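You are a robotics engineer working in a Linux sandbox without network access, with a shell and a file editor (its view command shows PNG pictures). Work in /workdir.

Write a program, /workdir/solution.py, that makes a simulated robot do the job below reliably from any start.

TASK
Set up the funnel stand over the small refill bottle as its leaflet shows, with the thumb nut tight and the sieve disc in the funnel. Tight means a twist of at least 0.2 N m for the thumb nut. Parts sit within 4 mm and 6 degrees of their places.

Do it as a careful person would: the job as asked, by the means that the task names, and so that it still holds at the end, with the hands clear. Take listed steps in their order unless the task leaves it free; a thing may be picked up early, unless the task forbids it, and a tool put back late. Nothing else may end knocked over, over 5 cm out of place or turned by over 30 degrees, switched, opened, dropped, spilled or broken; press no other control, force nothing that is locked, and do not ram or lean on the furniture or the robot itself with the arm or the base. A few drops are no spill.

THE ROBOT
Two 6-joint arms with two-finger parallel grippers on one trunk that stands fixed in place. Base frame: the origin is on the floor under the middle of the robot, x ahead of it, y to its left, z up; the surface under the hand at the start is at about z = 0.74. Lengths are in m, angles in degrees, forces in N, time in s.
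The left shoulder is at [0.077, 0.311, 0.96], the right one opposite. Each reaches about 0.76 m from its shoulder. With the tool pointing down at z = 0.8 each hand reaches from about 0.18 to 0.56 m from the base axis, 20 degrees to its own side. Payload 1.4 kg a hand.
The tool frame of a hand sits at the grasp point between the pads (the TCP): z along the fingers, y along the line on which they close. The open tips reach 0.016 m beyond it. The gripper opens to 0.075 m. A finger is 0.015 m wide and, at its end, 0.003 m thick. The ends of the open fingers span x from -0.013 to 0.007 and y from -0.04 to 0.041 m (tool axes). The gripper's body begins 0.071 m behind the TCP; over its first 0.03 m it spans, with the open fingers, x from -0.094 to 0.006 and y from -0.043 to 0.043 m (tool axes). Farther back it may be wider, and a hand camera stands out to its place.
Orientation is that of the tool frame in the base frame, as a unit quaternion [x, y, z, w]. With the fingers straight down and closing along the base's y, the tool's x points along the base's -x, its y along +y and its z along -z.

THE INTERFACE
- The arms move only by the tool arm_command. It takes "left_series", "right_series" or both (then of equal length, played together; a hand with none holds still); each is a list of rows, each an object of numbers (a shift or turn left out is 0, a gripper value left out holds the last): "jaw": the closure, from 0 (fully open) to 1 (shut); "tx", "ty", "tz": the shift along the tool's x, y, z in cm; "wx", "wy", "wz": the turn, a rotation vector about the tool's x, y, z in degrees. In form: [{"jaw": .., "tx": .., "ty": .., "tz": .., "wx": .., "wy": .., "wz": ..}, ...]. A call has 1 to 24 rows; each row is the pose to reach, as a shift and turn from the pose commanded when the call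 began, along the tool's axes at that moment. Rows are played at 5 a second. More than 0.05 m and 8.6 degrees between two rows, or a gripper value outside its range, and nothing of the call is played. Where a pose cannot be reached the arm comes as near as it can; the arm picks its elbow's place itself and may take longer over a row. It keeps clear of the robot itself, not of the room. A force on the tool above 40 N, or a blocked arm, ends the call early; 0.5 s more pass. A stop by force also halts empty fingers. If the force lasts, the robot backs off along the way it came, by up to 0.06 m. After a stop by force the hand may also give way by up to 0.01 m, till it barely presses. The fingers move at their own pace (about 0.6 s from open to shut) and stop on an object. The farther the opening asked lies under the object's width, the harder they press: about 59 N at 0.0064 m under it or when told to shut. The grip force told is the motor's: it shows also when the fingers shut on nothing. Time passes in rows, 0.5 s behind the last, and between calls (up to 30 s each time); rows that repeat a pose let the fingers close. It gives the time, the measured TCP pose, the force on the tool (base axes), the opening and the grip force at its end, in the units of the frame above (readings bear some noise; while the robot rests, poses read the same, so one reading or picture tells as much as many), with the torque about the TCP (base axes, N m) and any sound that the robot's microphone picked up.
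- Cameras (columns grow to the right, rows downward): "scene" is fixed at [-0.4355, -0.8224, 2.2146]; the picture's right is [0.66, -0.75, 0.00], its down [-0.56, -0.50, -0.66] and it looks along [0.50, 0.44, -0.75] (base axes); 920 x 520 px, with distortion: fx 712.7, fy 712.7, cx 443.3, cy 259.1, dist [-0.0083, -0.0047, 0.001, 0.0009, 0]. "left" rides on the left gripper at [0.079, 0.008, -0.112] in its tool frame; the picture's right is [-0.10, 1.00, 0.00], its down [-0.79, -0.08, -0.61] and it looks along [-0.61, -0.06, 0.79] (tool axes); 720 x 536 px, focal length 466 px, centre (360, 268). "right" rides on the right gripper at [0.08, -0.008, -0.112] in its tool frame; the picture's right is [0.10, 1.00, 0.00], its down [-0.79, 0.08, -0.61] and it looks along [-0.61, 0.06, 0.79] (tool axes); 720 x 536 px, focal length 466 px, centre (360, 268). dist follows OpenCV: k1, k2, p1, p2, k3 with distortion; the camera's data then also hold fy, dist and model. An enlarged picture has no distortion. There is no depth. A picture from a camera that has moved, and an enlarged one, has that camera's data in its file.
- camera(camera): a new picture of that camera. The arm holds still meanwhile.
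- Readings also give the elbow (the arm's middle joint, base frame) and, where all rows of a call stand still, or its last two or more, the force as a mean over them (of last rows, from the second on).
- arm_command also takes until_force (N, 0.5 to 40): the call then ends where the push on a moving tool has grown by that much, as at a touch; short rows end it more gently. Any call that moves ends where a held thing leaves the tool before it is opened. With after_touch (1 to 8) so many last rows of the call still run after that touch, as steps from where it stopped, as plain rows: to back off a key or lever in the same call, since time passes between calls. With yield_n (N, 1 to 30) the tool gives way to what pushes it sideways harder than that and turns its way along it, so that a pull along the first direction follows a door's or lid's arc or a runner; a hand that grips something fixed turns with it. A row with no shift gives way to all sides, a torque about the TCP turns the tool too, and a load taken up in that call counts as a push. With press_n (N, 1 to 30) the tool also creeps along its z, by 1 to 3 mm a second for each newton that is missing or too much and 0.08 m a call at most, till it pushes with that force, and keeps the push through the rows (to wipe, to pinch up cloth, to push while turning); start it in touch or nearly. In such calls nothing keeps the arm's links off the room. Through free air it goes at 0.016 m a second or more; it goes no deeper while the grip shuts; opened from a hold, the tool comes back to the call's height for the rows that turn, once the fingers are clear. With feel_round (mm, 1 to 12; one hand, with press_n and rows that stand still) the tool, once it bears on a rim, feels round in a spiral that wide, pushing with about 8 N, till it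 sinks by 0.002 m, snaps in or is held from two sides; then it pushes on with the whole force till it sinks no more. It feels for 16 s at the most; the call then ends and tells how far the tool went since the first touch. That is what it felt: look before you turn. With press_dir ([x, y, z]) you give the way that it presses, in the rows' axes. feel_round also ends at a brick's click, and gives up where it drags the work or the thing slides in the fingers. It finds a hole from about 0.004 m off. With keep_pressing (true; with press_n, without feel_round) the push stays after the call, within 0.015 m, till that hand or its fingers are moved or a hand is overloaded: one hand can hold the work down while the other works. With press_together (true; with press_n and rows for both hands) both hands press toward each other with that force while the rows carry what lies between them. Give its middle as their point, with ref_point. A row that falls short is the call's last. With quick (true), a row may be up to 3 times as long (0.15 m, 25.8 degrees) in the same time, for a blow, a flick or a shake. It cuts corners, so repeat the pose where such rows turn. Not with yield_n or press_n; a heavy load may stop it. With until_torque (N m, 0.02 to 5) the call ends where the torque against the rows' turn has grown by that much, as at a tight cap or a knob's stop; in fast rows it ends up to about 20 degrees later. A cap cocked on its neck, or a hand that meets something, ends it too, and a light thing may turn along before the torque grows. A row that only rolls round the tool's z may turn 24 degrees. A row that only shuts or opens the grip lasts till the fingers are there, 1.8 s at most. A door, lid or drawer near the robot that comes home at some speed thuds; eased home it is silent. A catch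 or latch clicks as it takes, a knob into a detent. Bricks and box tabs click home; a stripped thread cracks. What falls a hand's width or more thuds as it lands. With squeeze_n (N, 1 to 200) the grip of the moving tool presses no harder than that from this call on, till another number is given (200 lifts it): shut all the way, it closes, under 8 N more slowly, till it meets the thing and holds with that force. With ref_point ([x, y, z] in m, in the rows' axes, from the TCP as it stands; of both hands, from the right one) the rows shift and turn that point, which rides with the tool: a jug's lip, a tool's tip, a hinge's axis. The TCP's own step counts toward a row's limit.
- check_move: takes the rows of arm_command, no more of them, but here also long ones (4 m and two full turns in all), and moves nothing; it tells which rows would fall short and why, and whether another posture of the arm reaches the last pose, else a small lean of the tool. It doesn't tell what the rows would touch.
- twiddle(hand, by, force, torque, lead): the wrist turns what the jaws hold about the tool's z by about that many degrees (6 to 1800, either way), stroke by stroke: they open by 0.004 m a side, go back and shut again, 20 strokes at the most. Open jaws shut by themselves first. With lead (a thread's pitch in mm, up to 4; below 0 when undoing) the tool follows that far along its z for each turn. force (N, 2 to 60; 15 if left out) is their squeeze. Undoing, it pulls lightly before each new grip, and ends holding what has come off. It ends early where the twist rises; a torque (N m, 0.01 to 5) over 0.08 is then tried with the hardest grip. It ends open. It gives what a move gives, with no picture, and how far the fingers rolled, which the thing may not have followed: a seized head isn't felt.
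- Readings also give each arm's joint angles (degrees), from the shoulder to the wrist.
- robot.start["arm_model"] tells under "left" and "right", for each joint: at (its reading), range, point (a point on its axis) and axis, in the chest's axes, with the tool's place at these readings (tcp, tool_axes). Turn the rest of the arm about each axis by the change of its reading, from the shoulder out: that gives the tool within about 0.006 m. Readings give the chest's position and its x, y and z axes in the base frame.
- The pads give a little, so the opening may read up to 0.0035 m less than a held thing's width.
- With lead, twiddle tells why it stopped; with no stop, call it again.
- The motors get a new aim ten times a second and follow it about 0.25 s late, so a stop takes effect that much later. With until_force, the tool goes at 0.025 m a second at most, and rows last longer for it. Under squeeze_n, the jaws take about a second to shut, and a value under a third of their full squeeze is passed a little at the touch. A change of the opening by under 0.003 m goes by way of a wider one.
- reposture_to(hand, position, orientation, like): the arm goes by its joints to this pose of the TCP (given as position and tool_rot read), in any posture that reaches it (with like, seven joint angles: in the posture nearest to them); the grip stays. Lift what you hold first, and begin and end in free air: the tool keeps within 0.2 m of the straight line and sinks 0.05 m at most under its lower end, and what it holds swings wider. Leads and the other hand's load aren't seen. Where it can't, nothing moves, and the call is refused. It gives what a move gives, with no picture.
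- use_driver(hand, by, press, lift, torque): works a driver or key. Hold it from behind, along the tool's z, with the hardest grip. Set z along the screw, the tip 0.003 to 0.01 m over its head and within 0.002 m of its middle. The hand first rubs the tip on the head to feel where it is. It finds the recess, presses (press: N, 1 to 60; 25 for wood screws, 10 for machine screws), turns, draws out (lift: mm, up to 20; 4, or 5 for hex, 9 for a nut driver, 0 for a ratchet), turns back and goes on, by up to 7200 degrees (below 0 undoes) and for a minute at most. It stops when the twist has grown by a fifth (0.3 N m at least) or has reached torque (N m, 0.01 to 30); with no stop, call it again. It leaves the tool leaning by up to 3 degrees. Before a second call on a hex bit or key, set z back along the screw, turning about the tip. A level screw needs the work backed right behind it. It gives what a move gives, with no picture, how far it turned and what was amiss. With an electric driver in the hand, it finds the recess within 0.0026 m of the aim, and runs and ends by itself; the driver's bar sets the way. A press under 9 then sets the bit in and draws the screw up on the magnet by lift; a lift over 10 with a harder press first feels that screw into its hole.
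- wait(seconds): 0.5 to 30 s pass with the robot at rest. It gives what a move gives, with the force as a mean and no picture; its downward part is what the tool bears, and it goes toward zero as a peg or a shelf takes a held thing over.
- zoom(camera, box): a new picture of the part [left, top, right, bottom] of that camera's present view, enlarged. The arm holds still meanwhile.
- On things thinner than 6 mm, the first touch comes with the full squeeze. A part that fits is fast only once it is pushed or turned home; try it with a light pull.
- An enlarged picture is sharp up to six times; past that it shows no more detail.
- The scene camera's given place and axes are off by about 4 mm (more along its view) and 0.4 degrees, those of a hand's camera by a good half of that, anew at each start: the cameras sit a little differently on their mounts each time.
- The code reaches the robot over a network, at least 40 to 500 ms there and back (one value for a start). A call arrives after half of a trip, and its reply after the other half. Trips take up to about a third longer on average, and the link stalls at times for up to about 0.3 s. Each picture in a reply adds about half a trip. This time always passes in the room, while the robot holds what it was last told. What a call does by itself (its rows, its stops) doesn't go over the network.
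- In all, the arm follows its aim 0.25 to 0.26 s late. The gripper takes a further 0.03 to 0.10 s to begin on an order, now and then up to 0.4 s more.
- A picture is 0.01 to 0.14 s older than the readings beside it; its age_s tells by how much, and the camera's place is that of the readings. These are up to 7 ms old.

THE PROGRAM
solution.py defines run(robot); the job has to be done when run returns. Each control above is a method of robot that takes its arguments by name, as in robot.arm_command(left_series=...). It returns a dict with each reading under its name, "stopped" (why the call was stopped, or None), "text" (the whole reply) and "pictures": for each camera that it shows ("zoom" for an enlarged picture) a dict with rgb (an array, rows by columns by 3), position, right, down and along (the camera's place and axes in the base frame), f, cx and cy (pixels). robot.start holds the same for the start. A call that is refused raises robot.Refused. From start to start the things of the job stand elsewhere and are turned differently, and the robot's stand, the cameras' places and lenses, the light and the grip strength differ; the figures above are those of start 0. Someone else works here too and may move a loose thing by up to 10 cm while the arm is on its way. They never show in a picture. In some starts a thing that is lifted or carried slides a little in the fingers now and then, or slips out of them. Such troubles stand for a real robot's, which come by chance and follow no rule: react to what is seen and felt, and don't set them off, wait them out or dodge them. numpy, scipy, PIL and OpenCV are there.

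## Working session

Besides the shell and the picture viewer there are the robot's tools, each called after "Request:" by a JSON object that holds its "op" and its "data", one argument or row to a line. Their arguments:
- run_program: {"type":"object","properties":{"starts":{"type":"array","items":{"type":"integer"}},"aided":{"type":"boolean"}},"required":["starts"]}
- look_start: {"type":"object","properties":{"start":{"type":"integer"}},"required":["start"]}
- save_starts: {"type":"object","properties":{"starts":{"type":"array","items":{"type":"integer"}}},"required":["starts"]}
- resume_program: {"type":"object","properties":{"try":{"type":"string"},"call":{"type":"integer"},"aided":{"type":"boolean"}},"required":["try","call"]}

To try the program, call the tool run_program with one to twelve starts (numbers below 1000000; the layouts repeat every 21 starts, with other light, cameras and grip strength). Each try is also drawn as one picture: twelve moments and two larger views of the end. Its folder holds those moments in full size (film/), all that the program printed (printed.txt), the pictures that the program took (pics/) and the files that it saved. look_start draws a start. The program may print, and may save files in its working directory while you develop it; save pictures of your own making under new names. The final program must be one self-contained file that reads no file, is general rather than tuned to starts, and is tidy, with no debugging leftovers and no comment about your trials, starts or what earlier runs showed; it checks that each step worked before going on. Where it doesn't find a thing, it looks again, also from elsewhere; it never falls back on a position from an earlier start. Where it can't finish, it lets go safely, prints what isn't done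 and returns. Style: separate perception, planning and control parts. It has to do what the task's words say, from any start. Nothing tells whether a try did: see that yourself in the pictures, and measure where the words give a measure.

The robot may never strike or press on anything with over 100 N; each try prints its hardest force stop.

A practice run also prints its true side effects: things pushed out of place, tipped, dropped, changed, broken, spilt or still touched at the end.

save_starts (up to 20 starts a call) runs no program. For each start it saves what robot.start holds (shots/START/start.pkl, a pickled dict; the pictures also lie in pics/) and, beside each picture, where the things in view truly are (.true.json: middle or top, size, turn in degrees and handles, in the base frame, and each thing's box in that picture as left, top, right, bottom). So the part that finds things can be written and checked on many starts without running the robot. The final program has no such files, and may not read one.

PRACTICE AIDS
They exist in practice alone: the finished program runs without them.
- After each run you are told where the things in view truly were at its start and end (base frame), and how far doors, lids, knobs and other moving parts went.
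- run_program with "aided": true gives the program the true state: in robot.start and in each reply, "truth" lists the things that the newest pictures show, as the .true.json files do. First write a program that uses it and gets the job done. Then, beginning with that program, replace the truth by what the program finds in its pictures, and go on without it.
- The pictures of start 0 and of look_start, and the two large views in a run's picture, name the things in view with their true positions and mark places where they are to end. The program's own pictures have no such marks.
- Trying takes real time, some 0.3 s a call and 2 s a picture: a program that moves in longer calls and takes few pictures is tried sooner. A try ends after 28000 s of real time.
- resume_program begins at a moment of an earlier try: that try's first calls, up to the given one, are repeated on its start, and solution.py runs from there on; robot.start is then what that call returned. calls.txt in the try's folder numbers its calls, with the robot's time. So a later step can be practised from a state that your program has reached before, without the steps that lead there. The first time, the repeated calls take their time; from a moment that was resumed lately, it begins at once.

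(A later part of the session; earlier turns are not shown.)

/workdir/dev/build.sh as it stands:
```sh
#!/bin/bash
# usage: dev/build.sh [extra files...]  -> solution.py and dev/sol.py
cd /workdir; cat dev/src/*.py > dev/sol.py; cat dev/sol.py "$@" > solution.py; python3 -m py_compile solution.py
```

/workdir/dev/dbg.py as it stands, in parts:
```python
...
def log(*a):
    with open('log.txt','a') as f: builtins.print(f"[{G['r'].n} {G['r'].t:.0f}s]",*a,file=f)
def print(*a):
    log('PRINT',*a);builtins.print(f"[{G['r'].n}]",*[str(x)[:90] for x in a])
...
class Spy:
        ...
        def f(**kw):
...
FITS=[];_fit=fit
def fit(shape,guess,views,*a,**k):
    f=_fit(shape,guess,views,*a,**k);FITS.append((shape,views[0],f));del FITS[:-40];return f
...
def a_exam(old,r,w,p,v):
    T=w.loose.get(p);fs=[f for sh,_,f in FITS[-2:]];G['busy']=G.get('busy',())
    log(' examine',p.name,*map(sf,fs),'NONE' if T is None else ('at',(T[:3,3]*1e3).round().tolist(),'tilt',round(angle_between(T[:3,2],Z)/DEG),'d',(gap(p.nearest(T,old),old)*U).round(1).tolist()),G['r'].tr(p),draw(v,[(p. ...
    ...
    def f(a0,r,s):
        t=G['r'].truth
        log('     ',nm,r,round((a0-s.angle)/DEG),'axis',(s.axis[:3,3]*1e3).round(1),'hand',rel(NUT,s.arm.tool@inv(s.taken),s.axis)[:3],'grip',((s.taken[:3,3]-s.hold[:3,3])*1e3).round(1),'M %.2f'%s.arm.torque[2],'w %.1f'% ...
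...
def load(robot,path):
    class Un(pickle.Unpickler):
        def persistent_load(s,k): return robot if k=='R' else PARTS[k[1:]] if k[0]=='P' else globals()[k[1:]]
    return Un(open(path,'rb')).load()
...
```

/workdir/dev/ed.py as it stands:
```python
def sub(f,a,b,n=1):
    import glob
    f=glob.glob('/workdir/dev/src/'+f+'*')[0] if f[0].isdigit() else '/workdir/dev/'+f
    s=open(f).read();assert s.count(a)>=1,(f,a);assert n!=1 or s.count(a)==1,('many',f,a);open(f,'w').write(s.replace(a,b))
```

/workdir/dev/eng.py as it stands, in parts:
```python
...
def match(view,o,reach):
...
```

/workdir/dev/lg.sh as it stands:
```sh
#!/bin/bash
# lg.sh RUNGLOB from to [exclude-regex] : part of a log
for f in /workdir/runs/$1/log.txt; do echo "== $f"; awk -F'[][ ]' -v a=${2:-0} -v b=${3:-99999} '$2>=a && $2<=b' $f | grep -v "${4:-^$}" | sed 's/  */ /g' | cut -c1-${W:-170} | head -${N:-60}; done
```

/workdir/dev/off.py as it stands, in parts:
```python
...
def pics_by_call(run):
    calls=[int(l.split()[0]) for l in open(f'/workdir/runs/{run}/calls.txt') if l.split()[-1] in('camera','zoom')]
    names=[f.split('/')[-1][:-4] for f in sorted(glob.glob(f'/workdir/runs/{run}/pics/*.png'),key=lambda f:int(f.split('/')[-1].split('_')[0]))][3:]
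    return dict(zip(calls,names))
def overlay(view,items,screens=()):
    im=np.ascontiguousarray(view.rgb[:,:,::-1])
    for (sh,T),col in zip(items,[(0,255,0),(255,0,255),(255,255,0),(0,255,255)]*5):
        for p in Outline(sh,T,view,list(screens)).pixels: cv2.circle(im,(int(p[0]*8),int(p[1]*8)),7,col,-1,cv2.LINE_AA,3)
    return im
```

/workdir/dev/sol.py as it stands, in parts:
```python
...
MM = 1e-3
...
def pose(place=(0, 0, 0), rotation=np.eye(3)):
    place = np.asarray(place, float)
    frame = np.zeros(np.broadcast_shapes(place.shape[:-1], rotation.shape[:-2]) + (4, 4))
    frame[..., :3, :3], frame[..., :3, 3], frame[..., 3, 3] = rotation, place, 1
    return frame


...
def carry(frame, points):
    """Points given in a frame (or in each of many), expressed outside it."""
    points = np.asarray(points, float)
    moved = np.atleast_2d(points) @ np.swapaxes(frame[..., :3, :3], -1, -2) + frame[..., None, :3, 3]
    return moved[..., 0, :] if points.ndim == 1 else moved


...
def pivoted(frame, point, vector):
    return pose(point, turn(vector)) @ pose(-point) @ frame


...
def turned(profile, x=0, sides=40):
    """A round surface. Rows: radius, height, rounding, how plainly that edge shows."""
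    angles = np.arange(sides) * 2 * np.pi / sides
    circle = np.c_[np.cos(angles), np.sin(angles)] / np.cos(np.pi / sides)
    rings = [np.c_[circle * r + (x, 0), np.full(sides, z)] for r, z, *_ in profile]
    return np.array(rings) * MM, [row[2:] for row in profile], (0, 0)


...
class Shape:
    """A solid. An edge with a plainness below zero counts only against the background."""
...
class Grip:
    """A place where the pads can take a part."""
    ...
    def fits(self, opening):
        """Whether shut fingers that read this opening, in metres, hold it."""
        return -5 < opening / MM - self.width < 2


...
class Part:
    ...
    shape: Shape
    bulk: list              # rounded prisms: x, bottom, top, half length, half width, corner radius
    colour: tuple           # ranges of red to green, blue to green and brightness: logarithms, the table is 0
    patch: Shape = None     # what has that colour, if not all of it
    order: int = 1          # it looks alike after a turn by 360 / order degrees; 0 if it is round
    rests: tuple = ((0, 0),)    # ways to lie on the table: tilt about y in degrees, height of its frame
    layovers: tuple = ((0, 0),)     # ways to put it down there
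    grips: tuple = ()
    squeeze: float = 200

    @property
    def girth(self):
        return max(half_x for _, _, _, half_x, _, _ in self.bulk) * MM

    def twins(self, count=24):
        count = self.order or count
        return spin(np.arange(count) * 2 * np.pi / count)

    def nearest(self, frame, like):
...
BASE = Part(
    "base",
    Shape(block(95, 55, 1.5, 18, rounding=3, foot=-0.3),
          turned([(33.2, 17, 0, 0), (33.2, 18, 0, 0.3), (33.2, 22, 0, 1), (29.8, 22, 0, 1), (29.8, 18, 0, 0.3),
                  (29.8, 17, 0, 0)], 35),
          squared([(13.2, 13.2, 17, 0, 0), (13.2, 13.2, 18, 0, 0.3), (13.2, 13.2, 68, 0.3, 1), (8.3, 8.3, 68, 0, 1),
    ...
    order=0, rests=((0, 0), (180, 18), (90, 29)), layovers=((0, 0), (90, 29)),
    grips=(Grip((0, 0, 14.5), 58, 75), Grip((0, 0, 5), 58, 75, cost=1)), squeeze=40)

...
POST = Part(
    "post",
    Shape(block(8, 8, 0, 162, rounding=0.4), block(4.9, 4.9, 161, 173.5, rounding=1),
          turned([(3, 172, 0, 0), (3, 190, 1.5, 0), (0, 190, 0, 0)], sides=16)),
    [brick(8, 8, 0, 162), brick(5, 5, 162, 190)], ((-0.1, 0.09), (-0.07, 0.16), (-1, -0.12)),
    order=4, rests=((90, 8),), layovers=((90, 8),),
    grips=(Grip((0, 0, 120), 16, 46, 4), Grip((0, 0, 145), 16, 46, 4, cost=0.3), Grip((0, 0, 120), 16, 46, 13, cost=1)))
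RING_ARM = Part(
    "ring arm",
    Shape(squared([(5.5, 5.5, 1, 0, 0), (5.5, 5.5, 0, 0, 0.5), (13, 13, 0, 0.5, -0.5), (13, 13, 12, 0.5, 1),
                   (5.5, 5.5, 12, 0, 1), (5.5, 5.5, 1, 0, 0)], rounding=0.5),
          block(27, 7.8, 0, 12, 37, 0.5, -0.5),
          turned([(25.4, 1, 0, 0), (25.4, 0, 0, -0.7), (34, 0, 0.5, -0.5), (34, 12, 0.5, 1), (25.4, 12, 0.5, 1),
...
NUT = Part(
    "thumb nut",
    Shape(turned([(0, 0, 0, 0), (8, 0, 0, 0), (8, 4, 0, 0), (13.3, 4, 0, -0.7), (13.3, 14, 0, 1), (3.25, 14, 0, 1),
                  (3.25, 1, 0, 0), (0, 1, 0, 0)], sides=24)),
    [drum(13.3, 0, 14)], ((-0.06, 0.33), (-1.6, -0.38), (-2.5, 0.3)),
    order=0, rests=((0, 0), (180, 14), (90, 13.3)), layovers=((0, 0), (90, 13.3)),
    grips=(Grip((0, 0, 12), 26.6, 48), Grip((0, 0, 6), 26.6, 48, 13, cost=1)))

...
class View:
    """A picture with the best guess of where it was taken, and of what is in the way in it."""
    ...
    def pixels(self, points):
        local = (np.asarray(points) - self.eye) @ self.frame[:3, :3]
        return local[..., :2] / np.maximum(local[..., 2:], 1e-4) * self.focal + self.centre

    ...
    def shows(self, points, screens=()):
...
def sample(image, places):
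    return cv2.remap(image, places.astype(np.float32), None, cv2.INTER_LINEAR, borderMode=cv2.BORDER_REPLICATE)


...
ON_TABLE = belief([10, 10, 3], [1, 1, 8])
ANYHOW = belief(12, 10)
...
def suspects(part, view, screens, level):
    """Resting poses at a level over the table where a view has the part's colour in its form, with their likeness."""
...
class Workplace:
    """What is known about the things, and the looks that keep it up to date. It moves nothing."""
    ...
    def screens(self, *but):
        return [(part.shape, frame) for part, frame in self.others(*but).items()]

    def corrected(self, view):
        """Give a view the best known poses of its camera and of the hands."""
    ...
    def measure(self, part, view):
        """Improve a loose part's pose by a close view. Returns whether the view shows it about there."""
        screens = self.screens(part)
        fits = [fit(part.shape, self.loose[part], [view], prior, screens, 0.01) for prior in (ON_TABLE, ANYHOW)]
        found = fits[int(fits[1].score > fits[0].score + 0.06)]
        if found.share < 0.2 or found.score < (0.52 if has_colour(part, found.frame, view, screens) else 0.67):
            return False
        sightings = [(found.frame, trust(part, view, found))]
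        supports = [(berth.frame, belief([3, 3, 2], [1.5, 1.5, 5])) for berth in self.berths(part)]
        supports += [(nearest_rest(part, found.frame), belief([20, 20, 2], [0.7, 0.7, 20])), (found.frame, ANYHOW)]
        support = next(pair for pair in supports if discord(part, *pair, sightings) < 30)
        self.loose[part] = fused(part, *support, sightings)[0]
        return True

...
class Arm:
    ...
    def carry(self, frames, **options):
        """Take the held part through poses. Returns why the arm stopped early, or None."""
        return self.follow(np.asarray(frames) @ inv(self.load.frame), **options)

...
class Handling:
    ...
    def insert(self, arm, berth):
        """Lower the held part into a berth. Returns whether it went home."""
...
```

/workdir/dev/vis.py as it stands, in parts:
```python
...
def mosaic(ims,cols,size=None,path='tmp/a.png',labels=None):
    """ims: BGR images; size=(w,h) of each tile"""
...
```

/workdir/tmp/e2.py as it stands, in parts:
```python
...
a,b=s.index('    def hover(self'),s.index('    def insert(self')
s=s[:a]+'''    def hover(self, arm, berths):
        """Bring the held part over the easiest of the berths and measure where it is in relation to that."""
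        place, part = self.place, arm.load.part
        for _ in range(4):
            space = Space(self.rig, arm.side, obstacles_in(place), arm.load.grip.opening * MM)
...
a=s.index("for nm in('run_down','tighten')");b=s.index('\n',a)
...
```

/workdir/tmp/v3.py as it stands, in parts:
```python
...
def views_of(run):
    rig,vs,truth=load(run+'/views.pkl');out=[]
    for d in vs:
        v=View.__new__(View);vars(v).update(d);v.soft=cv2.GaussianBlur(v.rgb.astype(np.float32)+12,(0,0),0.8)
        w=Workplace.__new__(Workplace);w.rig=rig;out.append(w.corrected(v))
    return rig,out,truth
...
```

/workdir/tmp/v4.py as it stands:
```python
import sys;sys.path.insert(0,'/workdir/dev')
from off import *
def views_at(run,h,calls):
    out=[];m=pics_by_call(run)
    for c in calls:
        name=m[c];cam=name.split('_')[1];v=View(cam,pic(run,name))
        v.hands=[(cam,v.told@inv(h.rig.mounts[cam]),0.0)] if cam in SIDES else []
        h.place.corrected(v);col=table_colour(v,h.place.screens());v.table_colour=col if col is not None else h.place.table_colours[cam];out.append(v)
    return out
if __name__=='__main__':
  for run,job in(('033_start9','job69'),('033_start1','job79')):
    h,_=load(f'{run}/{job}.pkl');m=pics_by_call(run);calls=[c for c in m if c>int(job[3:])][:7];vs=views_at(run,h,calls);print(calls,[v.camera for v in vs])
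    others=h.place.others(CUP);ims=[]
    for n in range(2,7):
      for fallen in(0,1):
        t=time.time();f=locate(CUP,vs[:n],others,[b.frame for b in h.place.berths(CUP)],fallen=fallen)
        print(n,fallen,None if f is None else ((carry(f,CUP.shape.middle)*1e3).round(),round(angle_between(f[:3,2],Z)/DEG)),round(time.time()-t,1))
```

View /workdir/tmp/a.png

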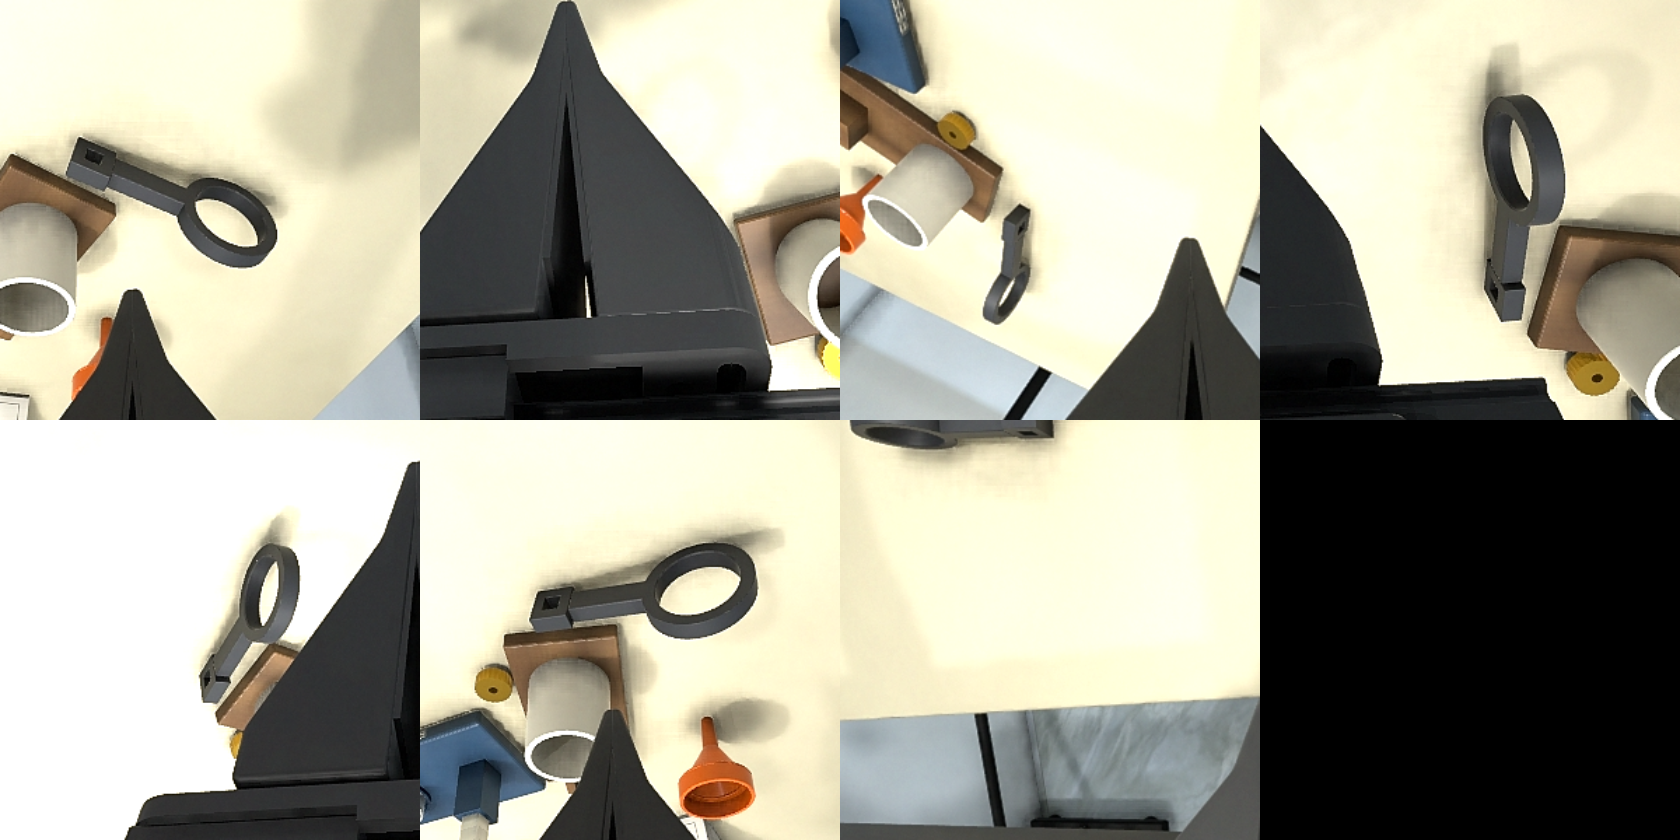

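```bash
cd /workdir; cat > tmp/e1.py <<'EOF'
import sys;sys.path.insert(0,'/workdir/dev')
from ed import sub
sub('20','''    Shape(turned([(0, 0, 0, 0), (8, 0, 0, 0), (8, 4, 0, 0), (13.3, 4, 0, -0.7), (13.3, 14, 0, 1), (3.25, 14, 0, 1),
                  (3.25, 1, 0, 0), (0, 1, 0, 0)], sides=24)),''','''    Shape(turned([(3.25, 1, 0, 0), (3.25, 0, 0, 1), (8, 0, 0, 1), (8, 4, 0, 1), (13.3, 4, 0, 0.7), (13.3, 14, 0, 1),
                  (3.25, 14, 0, 1), (3.25, 1, 0, 0)], sides=24)),''')
EOF
python3 tmp/e1.py; dev/build.sh dev/dbg.py; cat > tmp/n2.py <<'EOF'
from v4 import *
import re
def flip(p,f): return pivoted(f,carry(f,p.shape.middle),np.pi*f[:3,0])
ims=[]
for run in sorted(glob.glob('/workdir/runs/034_start*')):
    run=run.split('/')[-1];L=open(f'/workdir/runs/{run}/log.txt').read().split('\n');m=pics_by_call(run)
    jobs=sorted(int(f.split('job')[1][:-4]) for f in glob.glob(f'/workdir/runs/{run}/job*'));out=[]
    for l in L:
        g=re.match(r"\[(\d+) .*examine thumb nut.*\('at', (\[.*?\]), 'tilt', (\d+).* t(\d+) ",l)
        if g and len(out)<7:
            c=int(g[1]);h,_=load(f'{run}/job{max(j for j in jobs if j<c)}.pkl');v=views_at(run,h,[c])[0];f=pose(np.array(eval(g[2]))*MM);sc=h.place.screens(NUT)
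            r=[fit(NUT.shape,x,[v],ON_TABLE,sc,.01) for x in(f,flip(NUT,f))]
            out.append(f't{g[4]}:{r[0].score:.2f}/{r[1].score:.2f}({r[0].length:.0f}/{r[1].length:.0f})')
            if g[4]=='180':
              for x in r:
                big=overlay(v,[(NUT.shape,x.frame)],sc);c=np.clip(v.pixels(f[:3,3]).astype(int),60,v.size-60);ims.append(big[c[1]-60:c[1]+60,c[0]-60:c[0]+60])
    print(run,*out)
mosaic(ims[:18],6,(280,280),'/workdir/tmp/a.png')
EOF
cd tmp; python3 n2.py
```

```text
034_start0 t0:0.93/0.44(59/77) t0:0.89/0.42(61/79) t0:0.85/0.52(52/80) t0:0.90/0.48(54/79) t0:0.93/0.49(52/76) t0:0.88/0.47(54/80) t0:0.87/0.44(49/80)
034_start1 t0:0.93/0.38(53/80) t0:0.93/0.43(52/76) t0:0.87/0.50(52/80) t0:0.94/0.38(54/80) t0:0.94/0.46(54/81) t0:0.90/0.41(53/80) t0:0.90/0.45(54/83)
034_start10
034_start11
034_start12 t0:0.82/0.46(65/78) t0:0.82/0.47(68/78) t180:0.72/0.79(52/80) t180:0.53/0.80(63/77) t180:0.58/0.80(65/80) t180:0.76/0.82(55/77) t180:0.70/0.81(53/78)
034_start13 t0:0.88/0.50(59/80) t0:0.87/0.48(61/80) t180:0.73/0.83(52/78) t180:0.80/0.83(57/78) t180:0.67/0.83(61/79) t178:0.76/0.82(55/80) t178:0.65/0.81(58/78)
034_start14 t0:0.90/0.44(59/80) t0:0.88/0.41(60/78) t0:0.87/0.52(52/80) t0:0.93/0.40(54/80) t0:0.94/0.41(54/83) t0:0.89/0.41(54/82) t0:0.90/0.42(51/71)
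034_start15 t0:0.90/0.42(59/78) t0:0.89/0.45(60/80) t0:0.85/0.49(52/80) t0:0.90/0.41(59/77) t0:0.89/0.45(61/78) t0:0.90/0.51(59/78) t0:0.86/0.49(55/76)
034_start16 t0:0.89/0.34(53/80) t0:0.86/0.41(54/81) t0:0.90/0.39(53/80) t0:0.89/0.42(54/83)
034_start17 t0:0.93/0.47(53/79) t0:0.95/0.49(54/80) t0:0.91/0.44(54/78) t0:0.88/0.39(54/80)
034_start2 t0:0.86/0.46(59/78) t0:0.87/0.43(60/80) t0:0.85/0.51(52/79) t0:0.90/0.49(53/79) t0:0.91/0.43(54/80) t0:0.85/0.44(53/78) t0:0.85/0.42(54/80)
034_start9 t0:0.93/0.36(53/80) t0:0.94/0.42(54/83) t180:0.73/0.74(52/79) t180:0.75/0.81(53/78) t180:0.76/0.81(54/80) t175:0.59/0.61(53/80) t175:0.61/0.61(48/80)
```

View /workdir/tmp/a.png

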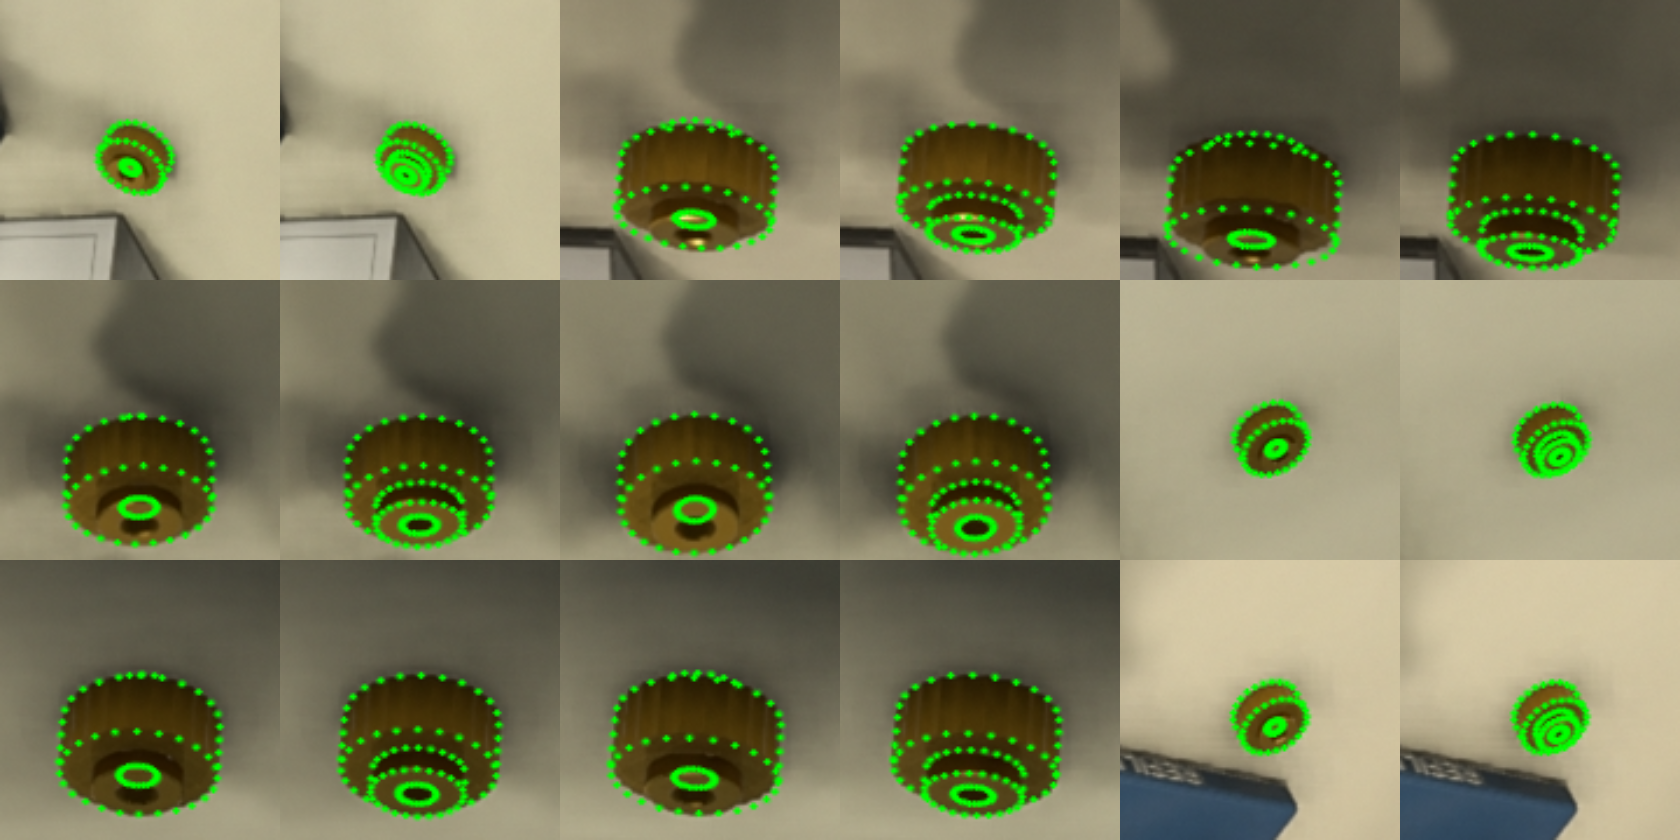

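```bash
cd /workdir; cat > tmp/e1.py <<'EOF'
import sys;sys.path.insert(0,'/workdir/dev')
from ed import sub
sub('20','''    squeeze: float = 200
''','''    squeeze: float = 200
    reversible: bool = False    # it looks much the same end over end
''')
sub('20',"Grip((0, 0, 5), 58, 75, cost=1)), squeeze=40)","Grip((0, 0, 5), 58, 75, cost=1)), squeeze=40, reversible=True)")
sub('20',"Grip((0, 0, 6), 26.6, 48, 13, cost=1)))","Grip((0, 0, 6), 26.6, 48, 13, cost=1)), reversible=True)")
sub('20',"order=4, rests=((90, 8),), layovers=((90, 8),),","order=4, rests=((90, 8),), layovers=((90, 8),), reversible=True,")
sub('40','''        found = fits[int(fits[1].score > fits[0].score + 0.06)]
''','''        found = fits[int(fits[1].score > fits[0].score + 0.06)]
        if part.reversible:
            ended = pivoted(found.frame, carry(found.frame, part.shape.middle), np.pi * found.frame[:3, 0])
            ended = fit(part.shape, ended, [view], ON_TABLE, screens, 0.005)
            found = ended if ended.evidence > 1.1 * abs(found.evidence) and ended.score > found.score - 0.03 else found
''')
sub('dbg.py',"fs=[f for sh,_,f in FITS[-2:]]","fs=[f for sh,_,f in FITS[-2-p.reversible:]]")
EOF
python3 tmp/e1.py; dev/build.sh dev/dbg.py; W=170 N=40 dev/lg.sh 034_start11 55 230 'carry\|descended\|   right\|   left\|   scene\|MOVE c\|load'; W=170 N=22 dev/lg.sh 034_start10 220 300 'carry\|descended\|   right\|   left\|   scene\|MOVE c\|load'
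```

```text
== /workdir/runs/034_start11/log.txt
[59 209s] find ring arm 2 False False T:[0.259, 0.145, 0.746] y-141.0 t0
[62 222s] find ring arm 3 False False T:[0.259, 0.145, 0.746] y-141.0 t0
[65 231s] find ring arm 4 False False T:[0.259, 0.145, 0.746] y-141.0 t0
[68 242s] find ring arm 5 False False T:[0.259, 0.145, 0.746] y-141.0 t0
[72 262s] TEXT ["right hand out of reach, approached as far as the arm can: row 5 (row 5: the arm would meet the robot's body; short by 0.009 m and 1.0 degrees)"]
[72 262s] PRINT Setback: the right arm did not get through (out of reach).
[72 262s] TAKE drip cup right 0 lean 23 cost 0.0 -> base
[76 276s] examine drip cup 0.70/1.00 0.71/1.00 ('at', [362.0, -91.0, 739.0], 'tilt', 0, 'd', [0.5, 0.6, -1.0, -0.2, -0.3, 0.0]) T:[0.35, -0.09, 0.749] y167.0 t0 d1
[78 278s] examine drip cup 0.64/1.00 0.66/1.00 ('at', [362.0, -92.0, 739.0], 'tilt', 0, 'd', [0.0, -0.2, -0.1, -0.1, -0.1, 0.0]) T:[0.35, -0.09, 0.749] y167.0 t0 d2
[81 282s] grip w 57.0 miss [ 0.7 -0.4 0.7] shift [-0.6 -0.4 -0.6 -0.1 0.2 -0.5]
[89 295s] gauge drip cup [ 0.5 1.6 0.7 -0.2 -0.3 0. ] sd 0.4 T:[0.47, -0.136, 0.797] y122.0 t1
[96 305s] insert True
[102 309s] gauge drip cup [-0.4 -0.3 0.4 -0.6 -0.1 0. ] sd 0.4 T:[0.47, -0.135, 0.767] y122.0 t0
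[102 309s] TAKE bottle right 0 lean 23 cost 0.0 -> drip cup
[106 323s] examine bottle 0.81/1.00 0.81/1.00 ('at', [583.0, -267.0, 742.0], 'tilt', 0, 'd', [2.0, 0.4, 1.1, -0.1, -0.2, -0.0]) T:[0.569, -0.264, 0.802] y-44.0 t0 d11
[108 324s] examine bottle 0.82/0.99 0.83/0.99 ('at', [582.0, -266.0, 742.0], 'tilt', 0, 'd', [-0.4, 0.6, -0.1, -0.0, 0.0, -0.0]) T:[0.569, -0.264, 0.802] y-44.0 t0 d12
[116 334s] grip w 45.5 miss [-1.7 1.6 -1. ] shift [-0. 0. 0.1 -0.1 -0. -0. ]
[119 337s] FAULT drop bottle [ 557. -230. 775.] 10
[129 353s] gauge bottle [-2.8 -1.3 7. -0.2 -0.4 -0. ] sd 3.1 T:[0.472, -0.141, 0.839] y14.0 t1
[136 359s] gauge bottle [-3.4 -0.2 8.1 -0.1 -0.8 0. ] sd 3.1 T:[0.468, -0.134, 0.864] y0.0 t1
[144 373s] insert True
[150 377s] gauge bottle [-0.2 0.6 0.2 0.3 -0.4 -0. ] sd 2.5 T:[0.469, -0.135, 0.823] y0.0 t0
[150 377s] TAKE post left 0 lean 45 cost 0.5 -> base
[154 388s] examine post 0.88/0.73 0.89/0.73 ('at', [578.0, 100.0, 756.0], 'tilt', 0, 'd', [0.4, 2.1, -0.2, 0.0, 0.0, -0.1]) T:[0.564, 0.1, 0.849] y-99.0 t0 d25
[156 389s] examine post 0.85/0.73 0.84/0.73 ('at', [577.0, 101.0, 756.0], 'tilt', 0, 'd', [-0.5, 0.5, -0.2, -0.0, -0.0, -0.2]) T:[0.564, 0.1, 0.849] y-99.0 t0 d26
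[159 393s] grip w 15.6 miss [-0.9 -0. -0.3] shift [ 1.3 -0.7 0.4 -0.2 -0.2 0.1]
[164 397s] FAULT drop post [543. 63. 812.] 5
[165 399s] MOVED leaflet [0.746, -0.086, 0.873] -> [0.749, -0.086, 0.873] tilt 0 yaw -89.0 -89.0
[166 401s] PRINT Setback: the post is no longer in the fingers.
[172 415s] find post 2 False False T:[0.568, -0.053, 0.748] y31.0 t90
[172 415s] find ring arm 2 False False T:[0.259, 0.145, 0.746] y-141.0 t0
[177 433s] find post 3 False False T:[0.568, -0.053, 0.748] y31.0 t90
[177 433s] find ring arm 3 [314. 180. 739.] 0 T:[0.259, 0.145, 0.746] y-141.0 t0
[181 451s] examine ring arm 0.78/0.96 0.78/0.95 ('at', [314.0, 180.0, 740.0], 'tilt', 0, 'd', [-0.2, -0.1, 1.6, -0.2, 0.1, -0.3]) T:[0.259, 0.145, 0.746] y-141.0 t0 d29
[184 459s] find post 4 False False T:[0.568, -0.053, 0.748] y31.0 t90
[188 474s] find post 5 False False T:[0.568, -0.053, 0.748] y31.0 t90
[191 486s] find post 6 False False T:[0.568, -0.053, 0.748] y31.0 t90
[196 503s] find post 7 False False T:[0.568, -0.053, 0.748] y31.0 t90
[199 516s] find post 8 False False T:[0.568, -0.053, 0.748] y31.0 t90
[202 531s] find post 9 False False T:[0.568, -0.053, 0.748] y31.0 t90
== /workdir/runs/034_start10/log.txt
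[221 467s] FAULT drop post [483. 117. 845.] 5
[222 469s] MOVED leaflet [0.712, 0.021, 0.873] -> [0.716, 0.021, 0.873] tilt 0 yaw -91.0 -92.0
[222 469s] TEXT ['heard: thud']
[223 470s] PRINT Setback: the post is no longer in the fingers.
[229 484s] find post 2 [ 600. -492. 768.] 93 T:[0.576, 0.102, 0.795] y5.0 t72
[233 496s] examine post 0.14/0.98 0.12/1.00 NONE T:[0.576, 0.102, 0.795] y5.0 t72 d49
[237 508s] find post 3 [ 600. -492. 768.] 93 T:[0.576, 0.102, 0.795] y5.0 t72
[241 522s] examine post 0.13/0.88 0.12/1.00 NONE T:[0.576, 0.102, 0.795] y5.0 t72 d50
[245 533s] find post 4 [ 600. -492. 768.] 93 T:[0.576, 0.102, 0.795] y5.0 t72
[249 547s] examine post 0.16/0.99 0.12/1.00 NONE T:[0.576, 0.102, 0.795] y5.0 t72 d51
[251 553s] find post 5 False False T:[0.576, 0.102, 0.795] y5.0 t72
[253 560s] find post 6 False False T:[0.576, 0.102, 0.795] y5.0 t72
[255 570s] find post 7 False False T:[0.576, 0.102, 0.795] y5.0 t72
[258 581s] find post 8 False False T:[0.576, 0.102, 0.795] y5.0 t72
[260 590s] find post 9 False False T:[0.576, 0.102, 0.795] y5.0 t72
[263 606s] find post 10 False False T:[0.576, 0.102, 0.795] y5.0 t72
[266 620s] find post 11 False False T:[0.576, 0.102, 0.795] y5.0 t72
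[266 620s] PRINT Setback: not found: post.
[271 641s] find post 2 False False T:[0.576, 0.102, 0.795] y5.0 t72
[276 658s] find post 3 False False T:[0.576, 0.102, 0.795] y5.0 t72
[279 672s] find post 4 [587. 87. 762.] 93 T:[0.576, 0.102, 0.795] y5.0 t72
[281 681s] examine post 0.49/1.00 0.55/1.00 ('at', [607.0, 87.0, 749.0], 'tilt', 90, 'd', [20.4, -0.3, -13.5, -3.5, 19.5, -2.8]) T:[0.576, 0.102, 0.795] y5.0 t72 d52
```

```bash
cd /workdir; ls runs/034_start1[01]/find*; cat > tmp/f1.py <<'EOF'
from v4 import *
def dump(path):
    rig,vs,truth,others=load(path);out=[]
    for d in vs:
        v=View.__new__(View);vars(v).update(d);v.soft=cv2.GaussianBlur(v.rgb.astype(np.float32)+12,(0,0),0.8)
        w=Workplace.__new__(Workplace);w.rig=rig;out.append(w.corrected(v))
    return rig,out,truth,others
def crops(vs,pt,h=150,items=(),screens=()):
    ims=[]
    for v in vs:
        c=v.pixels(pt).astype(int)
        if (c<0).any() or (c>v.size).any(): continue
        hh=h if v.camera!='scene' else h//3;c=np.clip(c,hh,v.size-hh);ims.append(overlay(v,items,screens)[c[1]-hh:c[1]+hh,c[0]-hh:c[0]+hh])
    return ims
if __name__=='__main__':
    ims=[]
    for a in sys.argv[1:]:
        rig,vs,truth,others=dump(a);ims+=crops(vs,truth[a.split('_')[-1][:-4]]['centre'])[:5]
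    mosaic(ims,5,(360,360),'/workdir/tmp/a.png')
EOF
cd tmp; python3 f1.py 034_start11/find_166_post.pkl 034_start10/find_223_post.pkl 034_start11/find_54_arm.pkl
```

```text
runs/034_start10/find_223_post.pkl
runs/034_start10/find_266_post.pkl
runs/034_start10/find_281_post.pkl
runs/034_start10/find_289_post.pkl
runs/034_start10/find_326_post.pkl
runs/034_start10/find_344_post.pkl
runs/034_start10/find_376_post.pkl
runs/034_start10/find_414_post.pkl
runs/034_start10/find_449_post.pkl
runs/034_start11/find_166_arm.pkl
runs/034_start11/find_166_post.pkl
runs/034_start11/find_209_post.pkl
runs/034_start11/find_216_post.pkl
runs/034_start11/find_224_post.pkl
runs/034_start11/find_260_post.pkl
runs/034_start11/find_276_post.pkl
runs/034_start11/find_285_post.pkl
runs/034_start11/find_294_post.pkl
runs/034_start11/find_335_post.pkl
runs/034_start11/find_55_arm.pklTraceback (most recent call last):
  File "/workdir/tmp/f1.py", line 18, in <module>
    rig,vs,truth,others=dump(a);ims+=crops(vs,truth[a.split('_')[-1][:-4]]['centre'])[:5]
                        ~~~~^^^
  File "/workdir/tmp/f1.py", line 3, in dump
    rig,vs,truth,others=load(path);out=[]
                        ~~~~^^^^^^
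  File "/workdir/dev/off.py", line 11, in load
    def load(path): return Un(open(glob.glob('/workdir/runs/'+path)[0],'rb')).load()
                                   ~~~~~~~~~~~~~~~~~~~~~~~~~~~~~~~~^^^
IndexError: list index out of range
```

View /workdir/tmp/a.png

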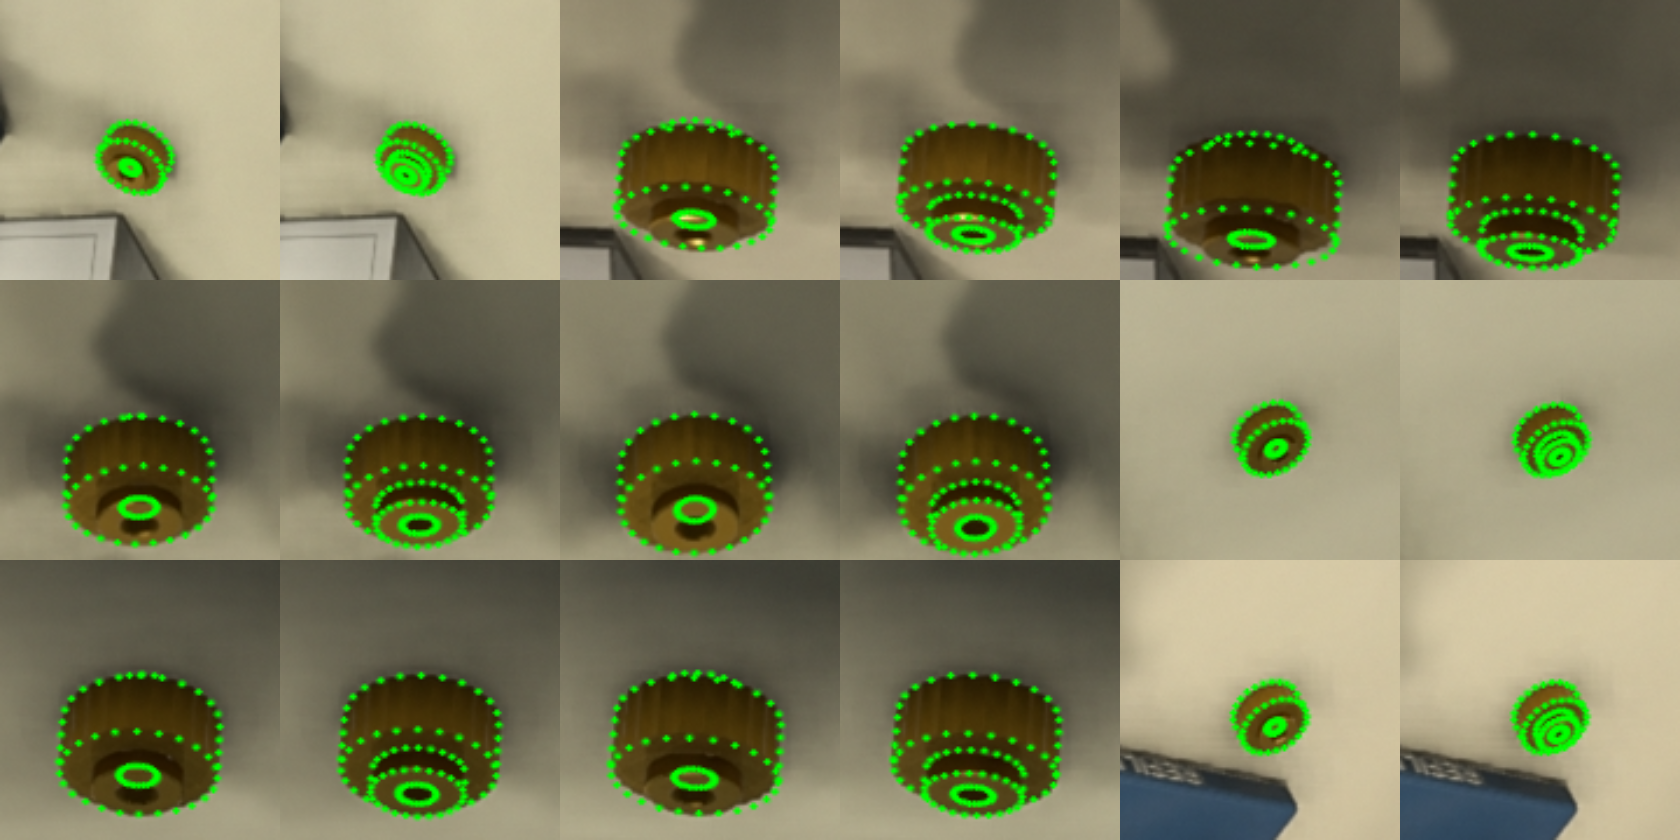

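```bash
cd /workdir/tmp; python3 f1.py 034_start11/find_166_post.pkl 034_start10/find_223_post.pkl 034_start11/find_55_arm.pkl
```

```text
(no output)
```

View /workdir/tmp/a.png

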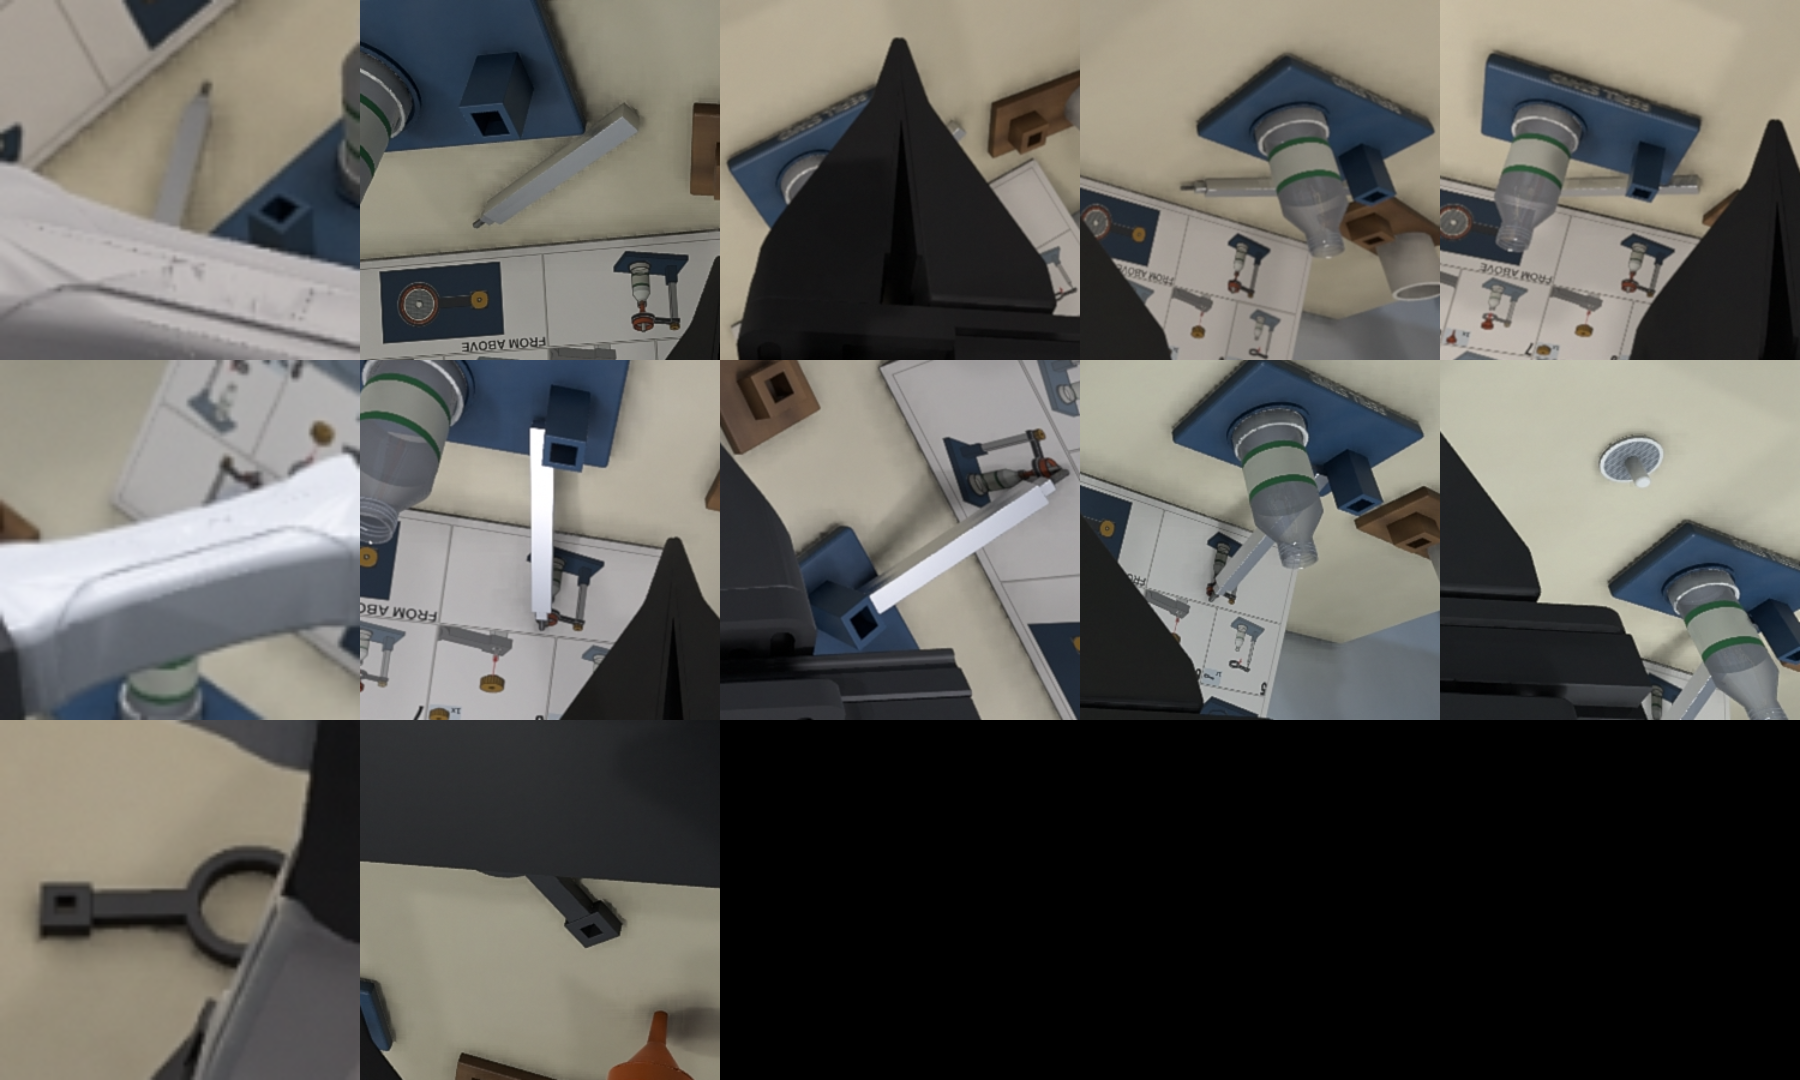

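```bash
cd /workdir/tmp; cat > f2.py <<'EOF'
from f1 import *
from v3 import views_of
def why(p,vs,others,pt,lev=0,prior=ON_TABLE):
    sc=[(t.shape,f) for t,f in others.items()]
    for i,v in enumerate(vs):
        su=suspects(p,v,sc,lev);near=[(l,f) for l,f in su if norm(carry(f,p.shape.middle)[:2]-pt[:2])<.06]
        px=v.pixels(np.array(pt)+[0,0,.008]);ok=v.shows(np.array([pt])+[0,0,.008],sc)[0]
        col=(np.log(sample(v.soft,px[None,None])[0,0])-v.table_colour) if ok else None
        print(i,v.camera,'shown' if ok else '-',ok and np.array2string(np.array([col[0]-col[1],col[2]-col[1],col.mean()]),precision=2),len(su),round(max([l for l,f in su],default=0),2),[(round(l,2),(lambda r:f'{r.score:.2f}/{r.length:.0f}')(fit(p.shape,f,[v],prior,sc,.008))) for l,f in near])
if __name__=='__main__':
    rig,vs,truth,others=dump('034_start11/find_166_post.pkl');why(POST,vs,others,np.array([.58,-.053,.748]))
    rig,vs,truth,others=dump('034_start10/find_223_post.pkl');why(POST,vs[:6],others,np.array([.576,.102,.795]),.02,ANYHOW)
    rig,vs,truth=views_of('034_start11');why(RING_ARM,vs,{BASE:rig.base},np.array([.271,.145,.746]))
EOF
python3 f2.py
```

```text
0 scene shown [-0.02  0.06 -0.11] 8 0.49 []
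1 left shown [-0.05  0.14 -0.08] 7 0.45 [(np.float32(0.44), '0.52/83'), (np.float32(0.42), '0.31/86'), (np.float32(0.45), '0.34/76'), (np.float32(0.43), '0.29/84')]
2 right - False 9 0.51 []
3 right shown [-0.05  0.12 -0.3 ] 8 0.63 []
4 right shown [-0.03  0.09 -0.17] 8 0.65 [(np.float32(0.42), '0.81/39')]
5 right - False 2 0.55 []
6 left - False 4 0.44 []
7 left shown [-0.06  0.15  0.01] 0 0 []
8 left - False 4 0.68 []
9 right - False 4 0.69 []
10 right - False 4 0.61 []
0 scene - False 6 0.57 []
1 left shown [-0.04  0.13  0.3 ] 5 0.43 [(np.float32(0.43), '0.46/78'), (np.float32(0.42), '0.50/82')]
2 right - False 6 0.44 []
3 left shown [-0.04  0.13  0.32] 2 0.54 []
4 right shown [-0.06  0.16 -0.3 ] 8 0.62 []
5 right - False 8 0.65 []
0 scene shown [-0.    0.01 -0.1 ] 10 0.61 []
1 left - False 6 0.49 []
2 left - False 8 0.54 []
3 left - False 3 0.47 []
4 right shown [-0.03  0.1  -0.9 ] 6 0.63 [(np.float32(0.55), '0.16/141'), (np.float32(0.54), '0.17/140')]
5 right - False 4 0.58 []
6 right - False 2 0.58 []
7 right - False 0 0 []
8 right - False 0 0 []
9 right - False 0 0 []
10 right - False 0 0 []
11 right - False 2 0.56 []
12 right - False 0 0 []
13 left - False 2 0.46 []
14 left - False 2 0.44 []
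15 left - False 0 0 []
16 left - False 6 0.53 [(np.float32(0.4), '0.16/82'), (np.float32(0.4), '0.64/46')]
```

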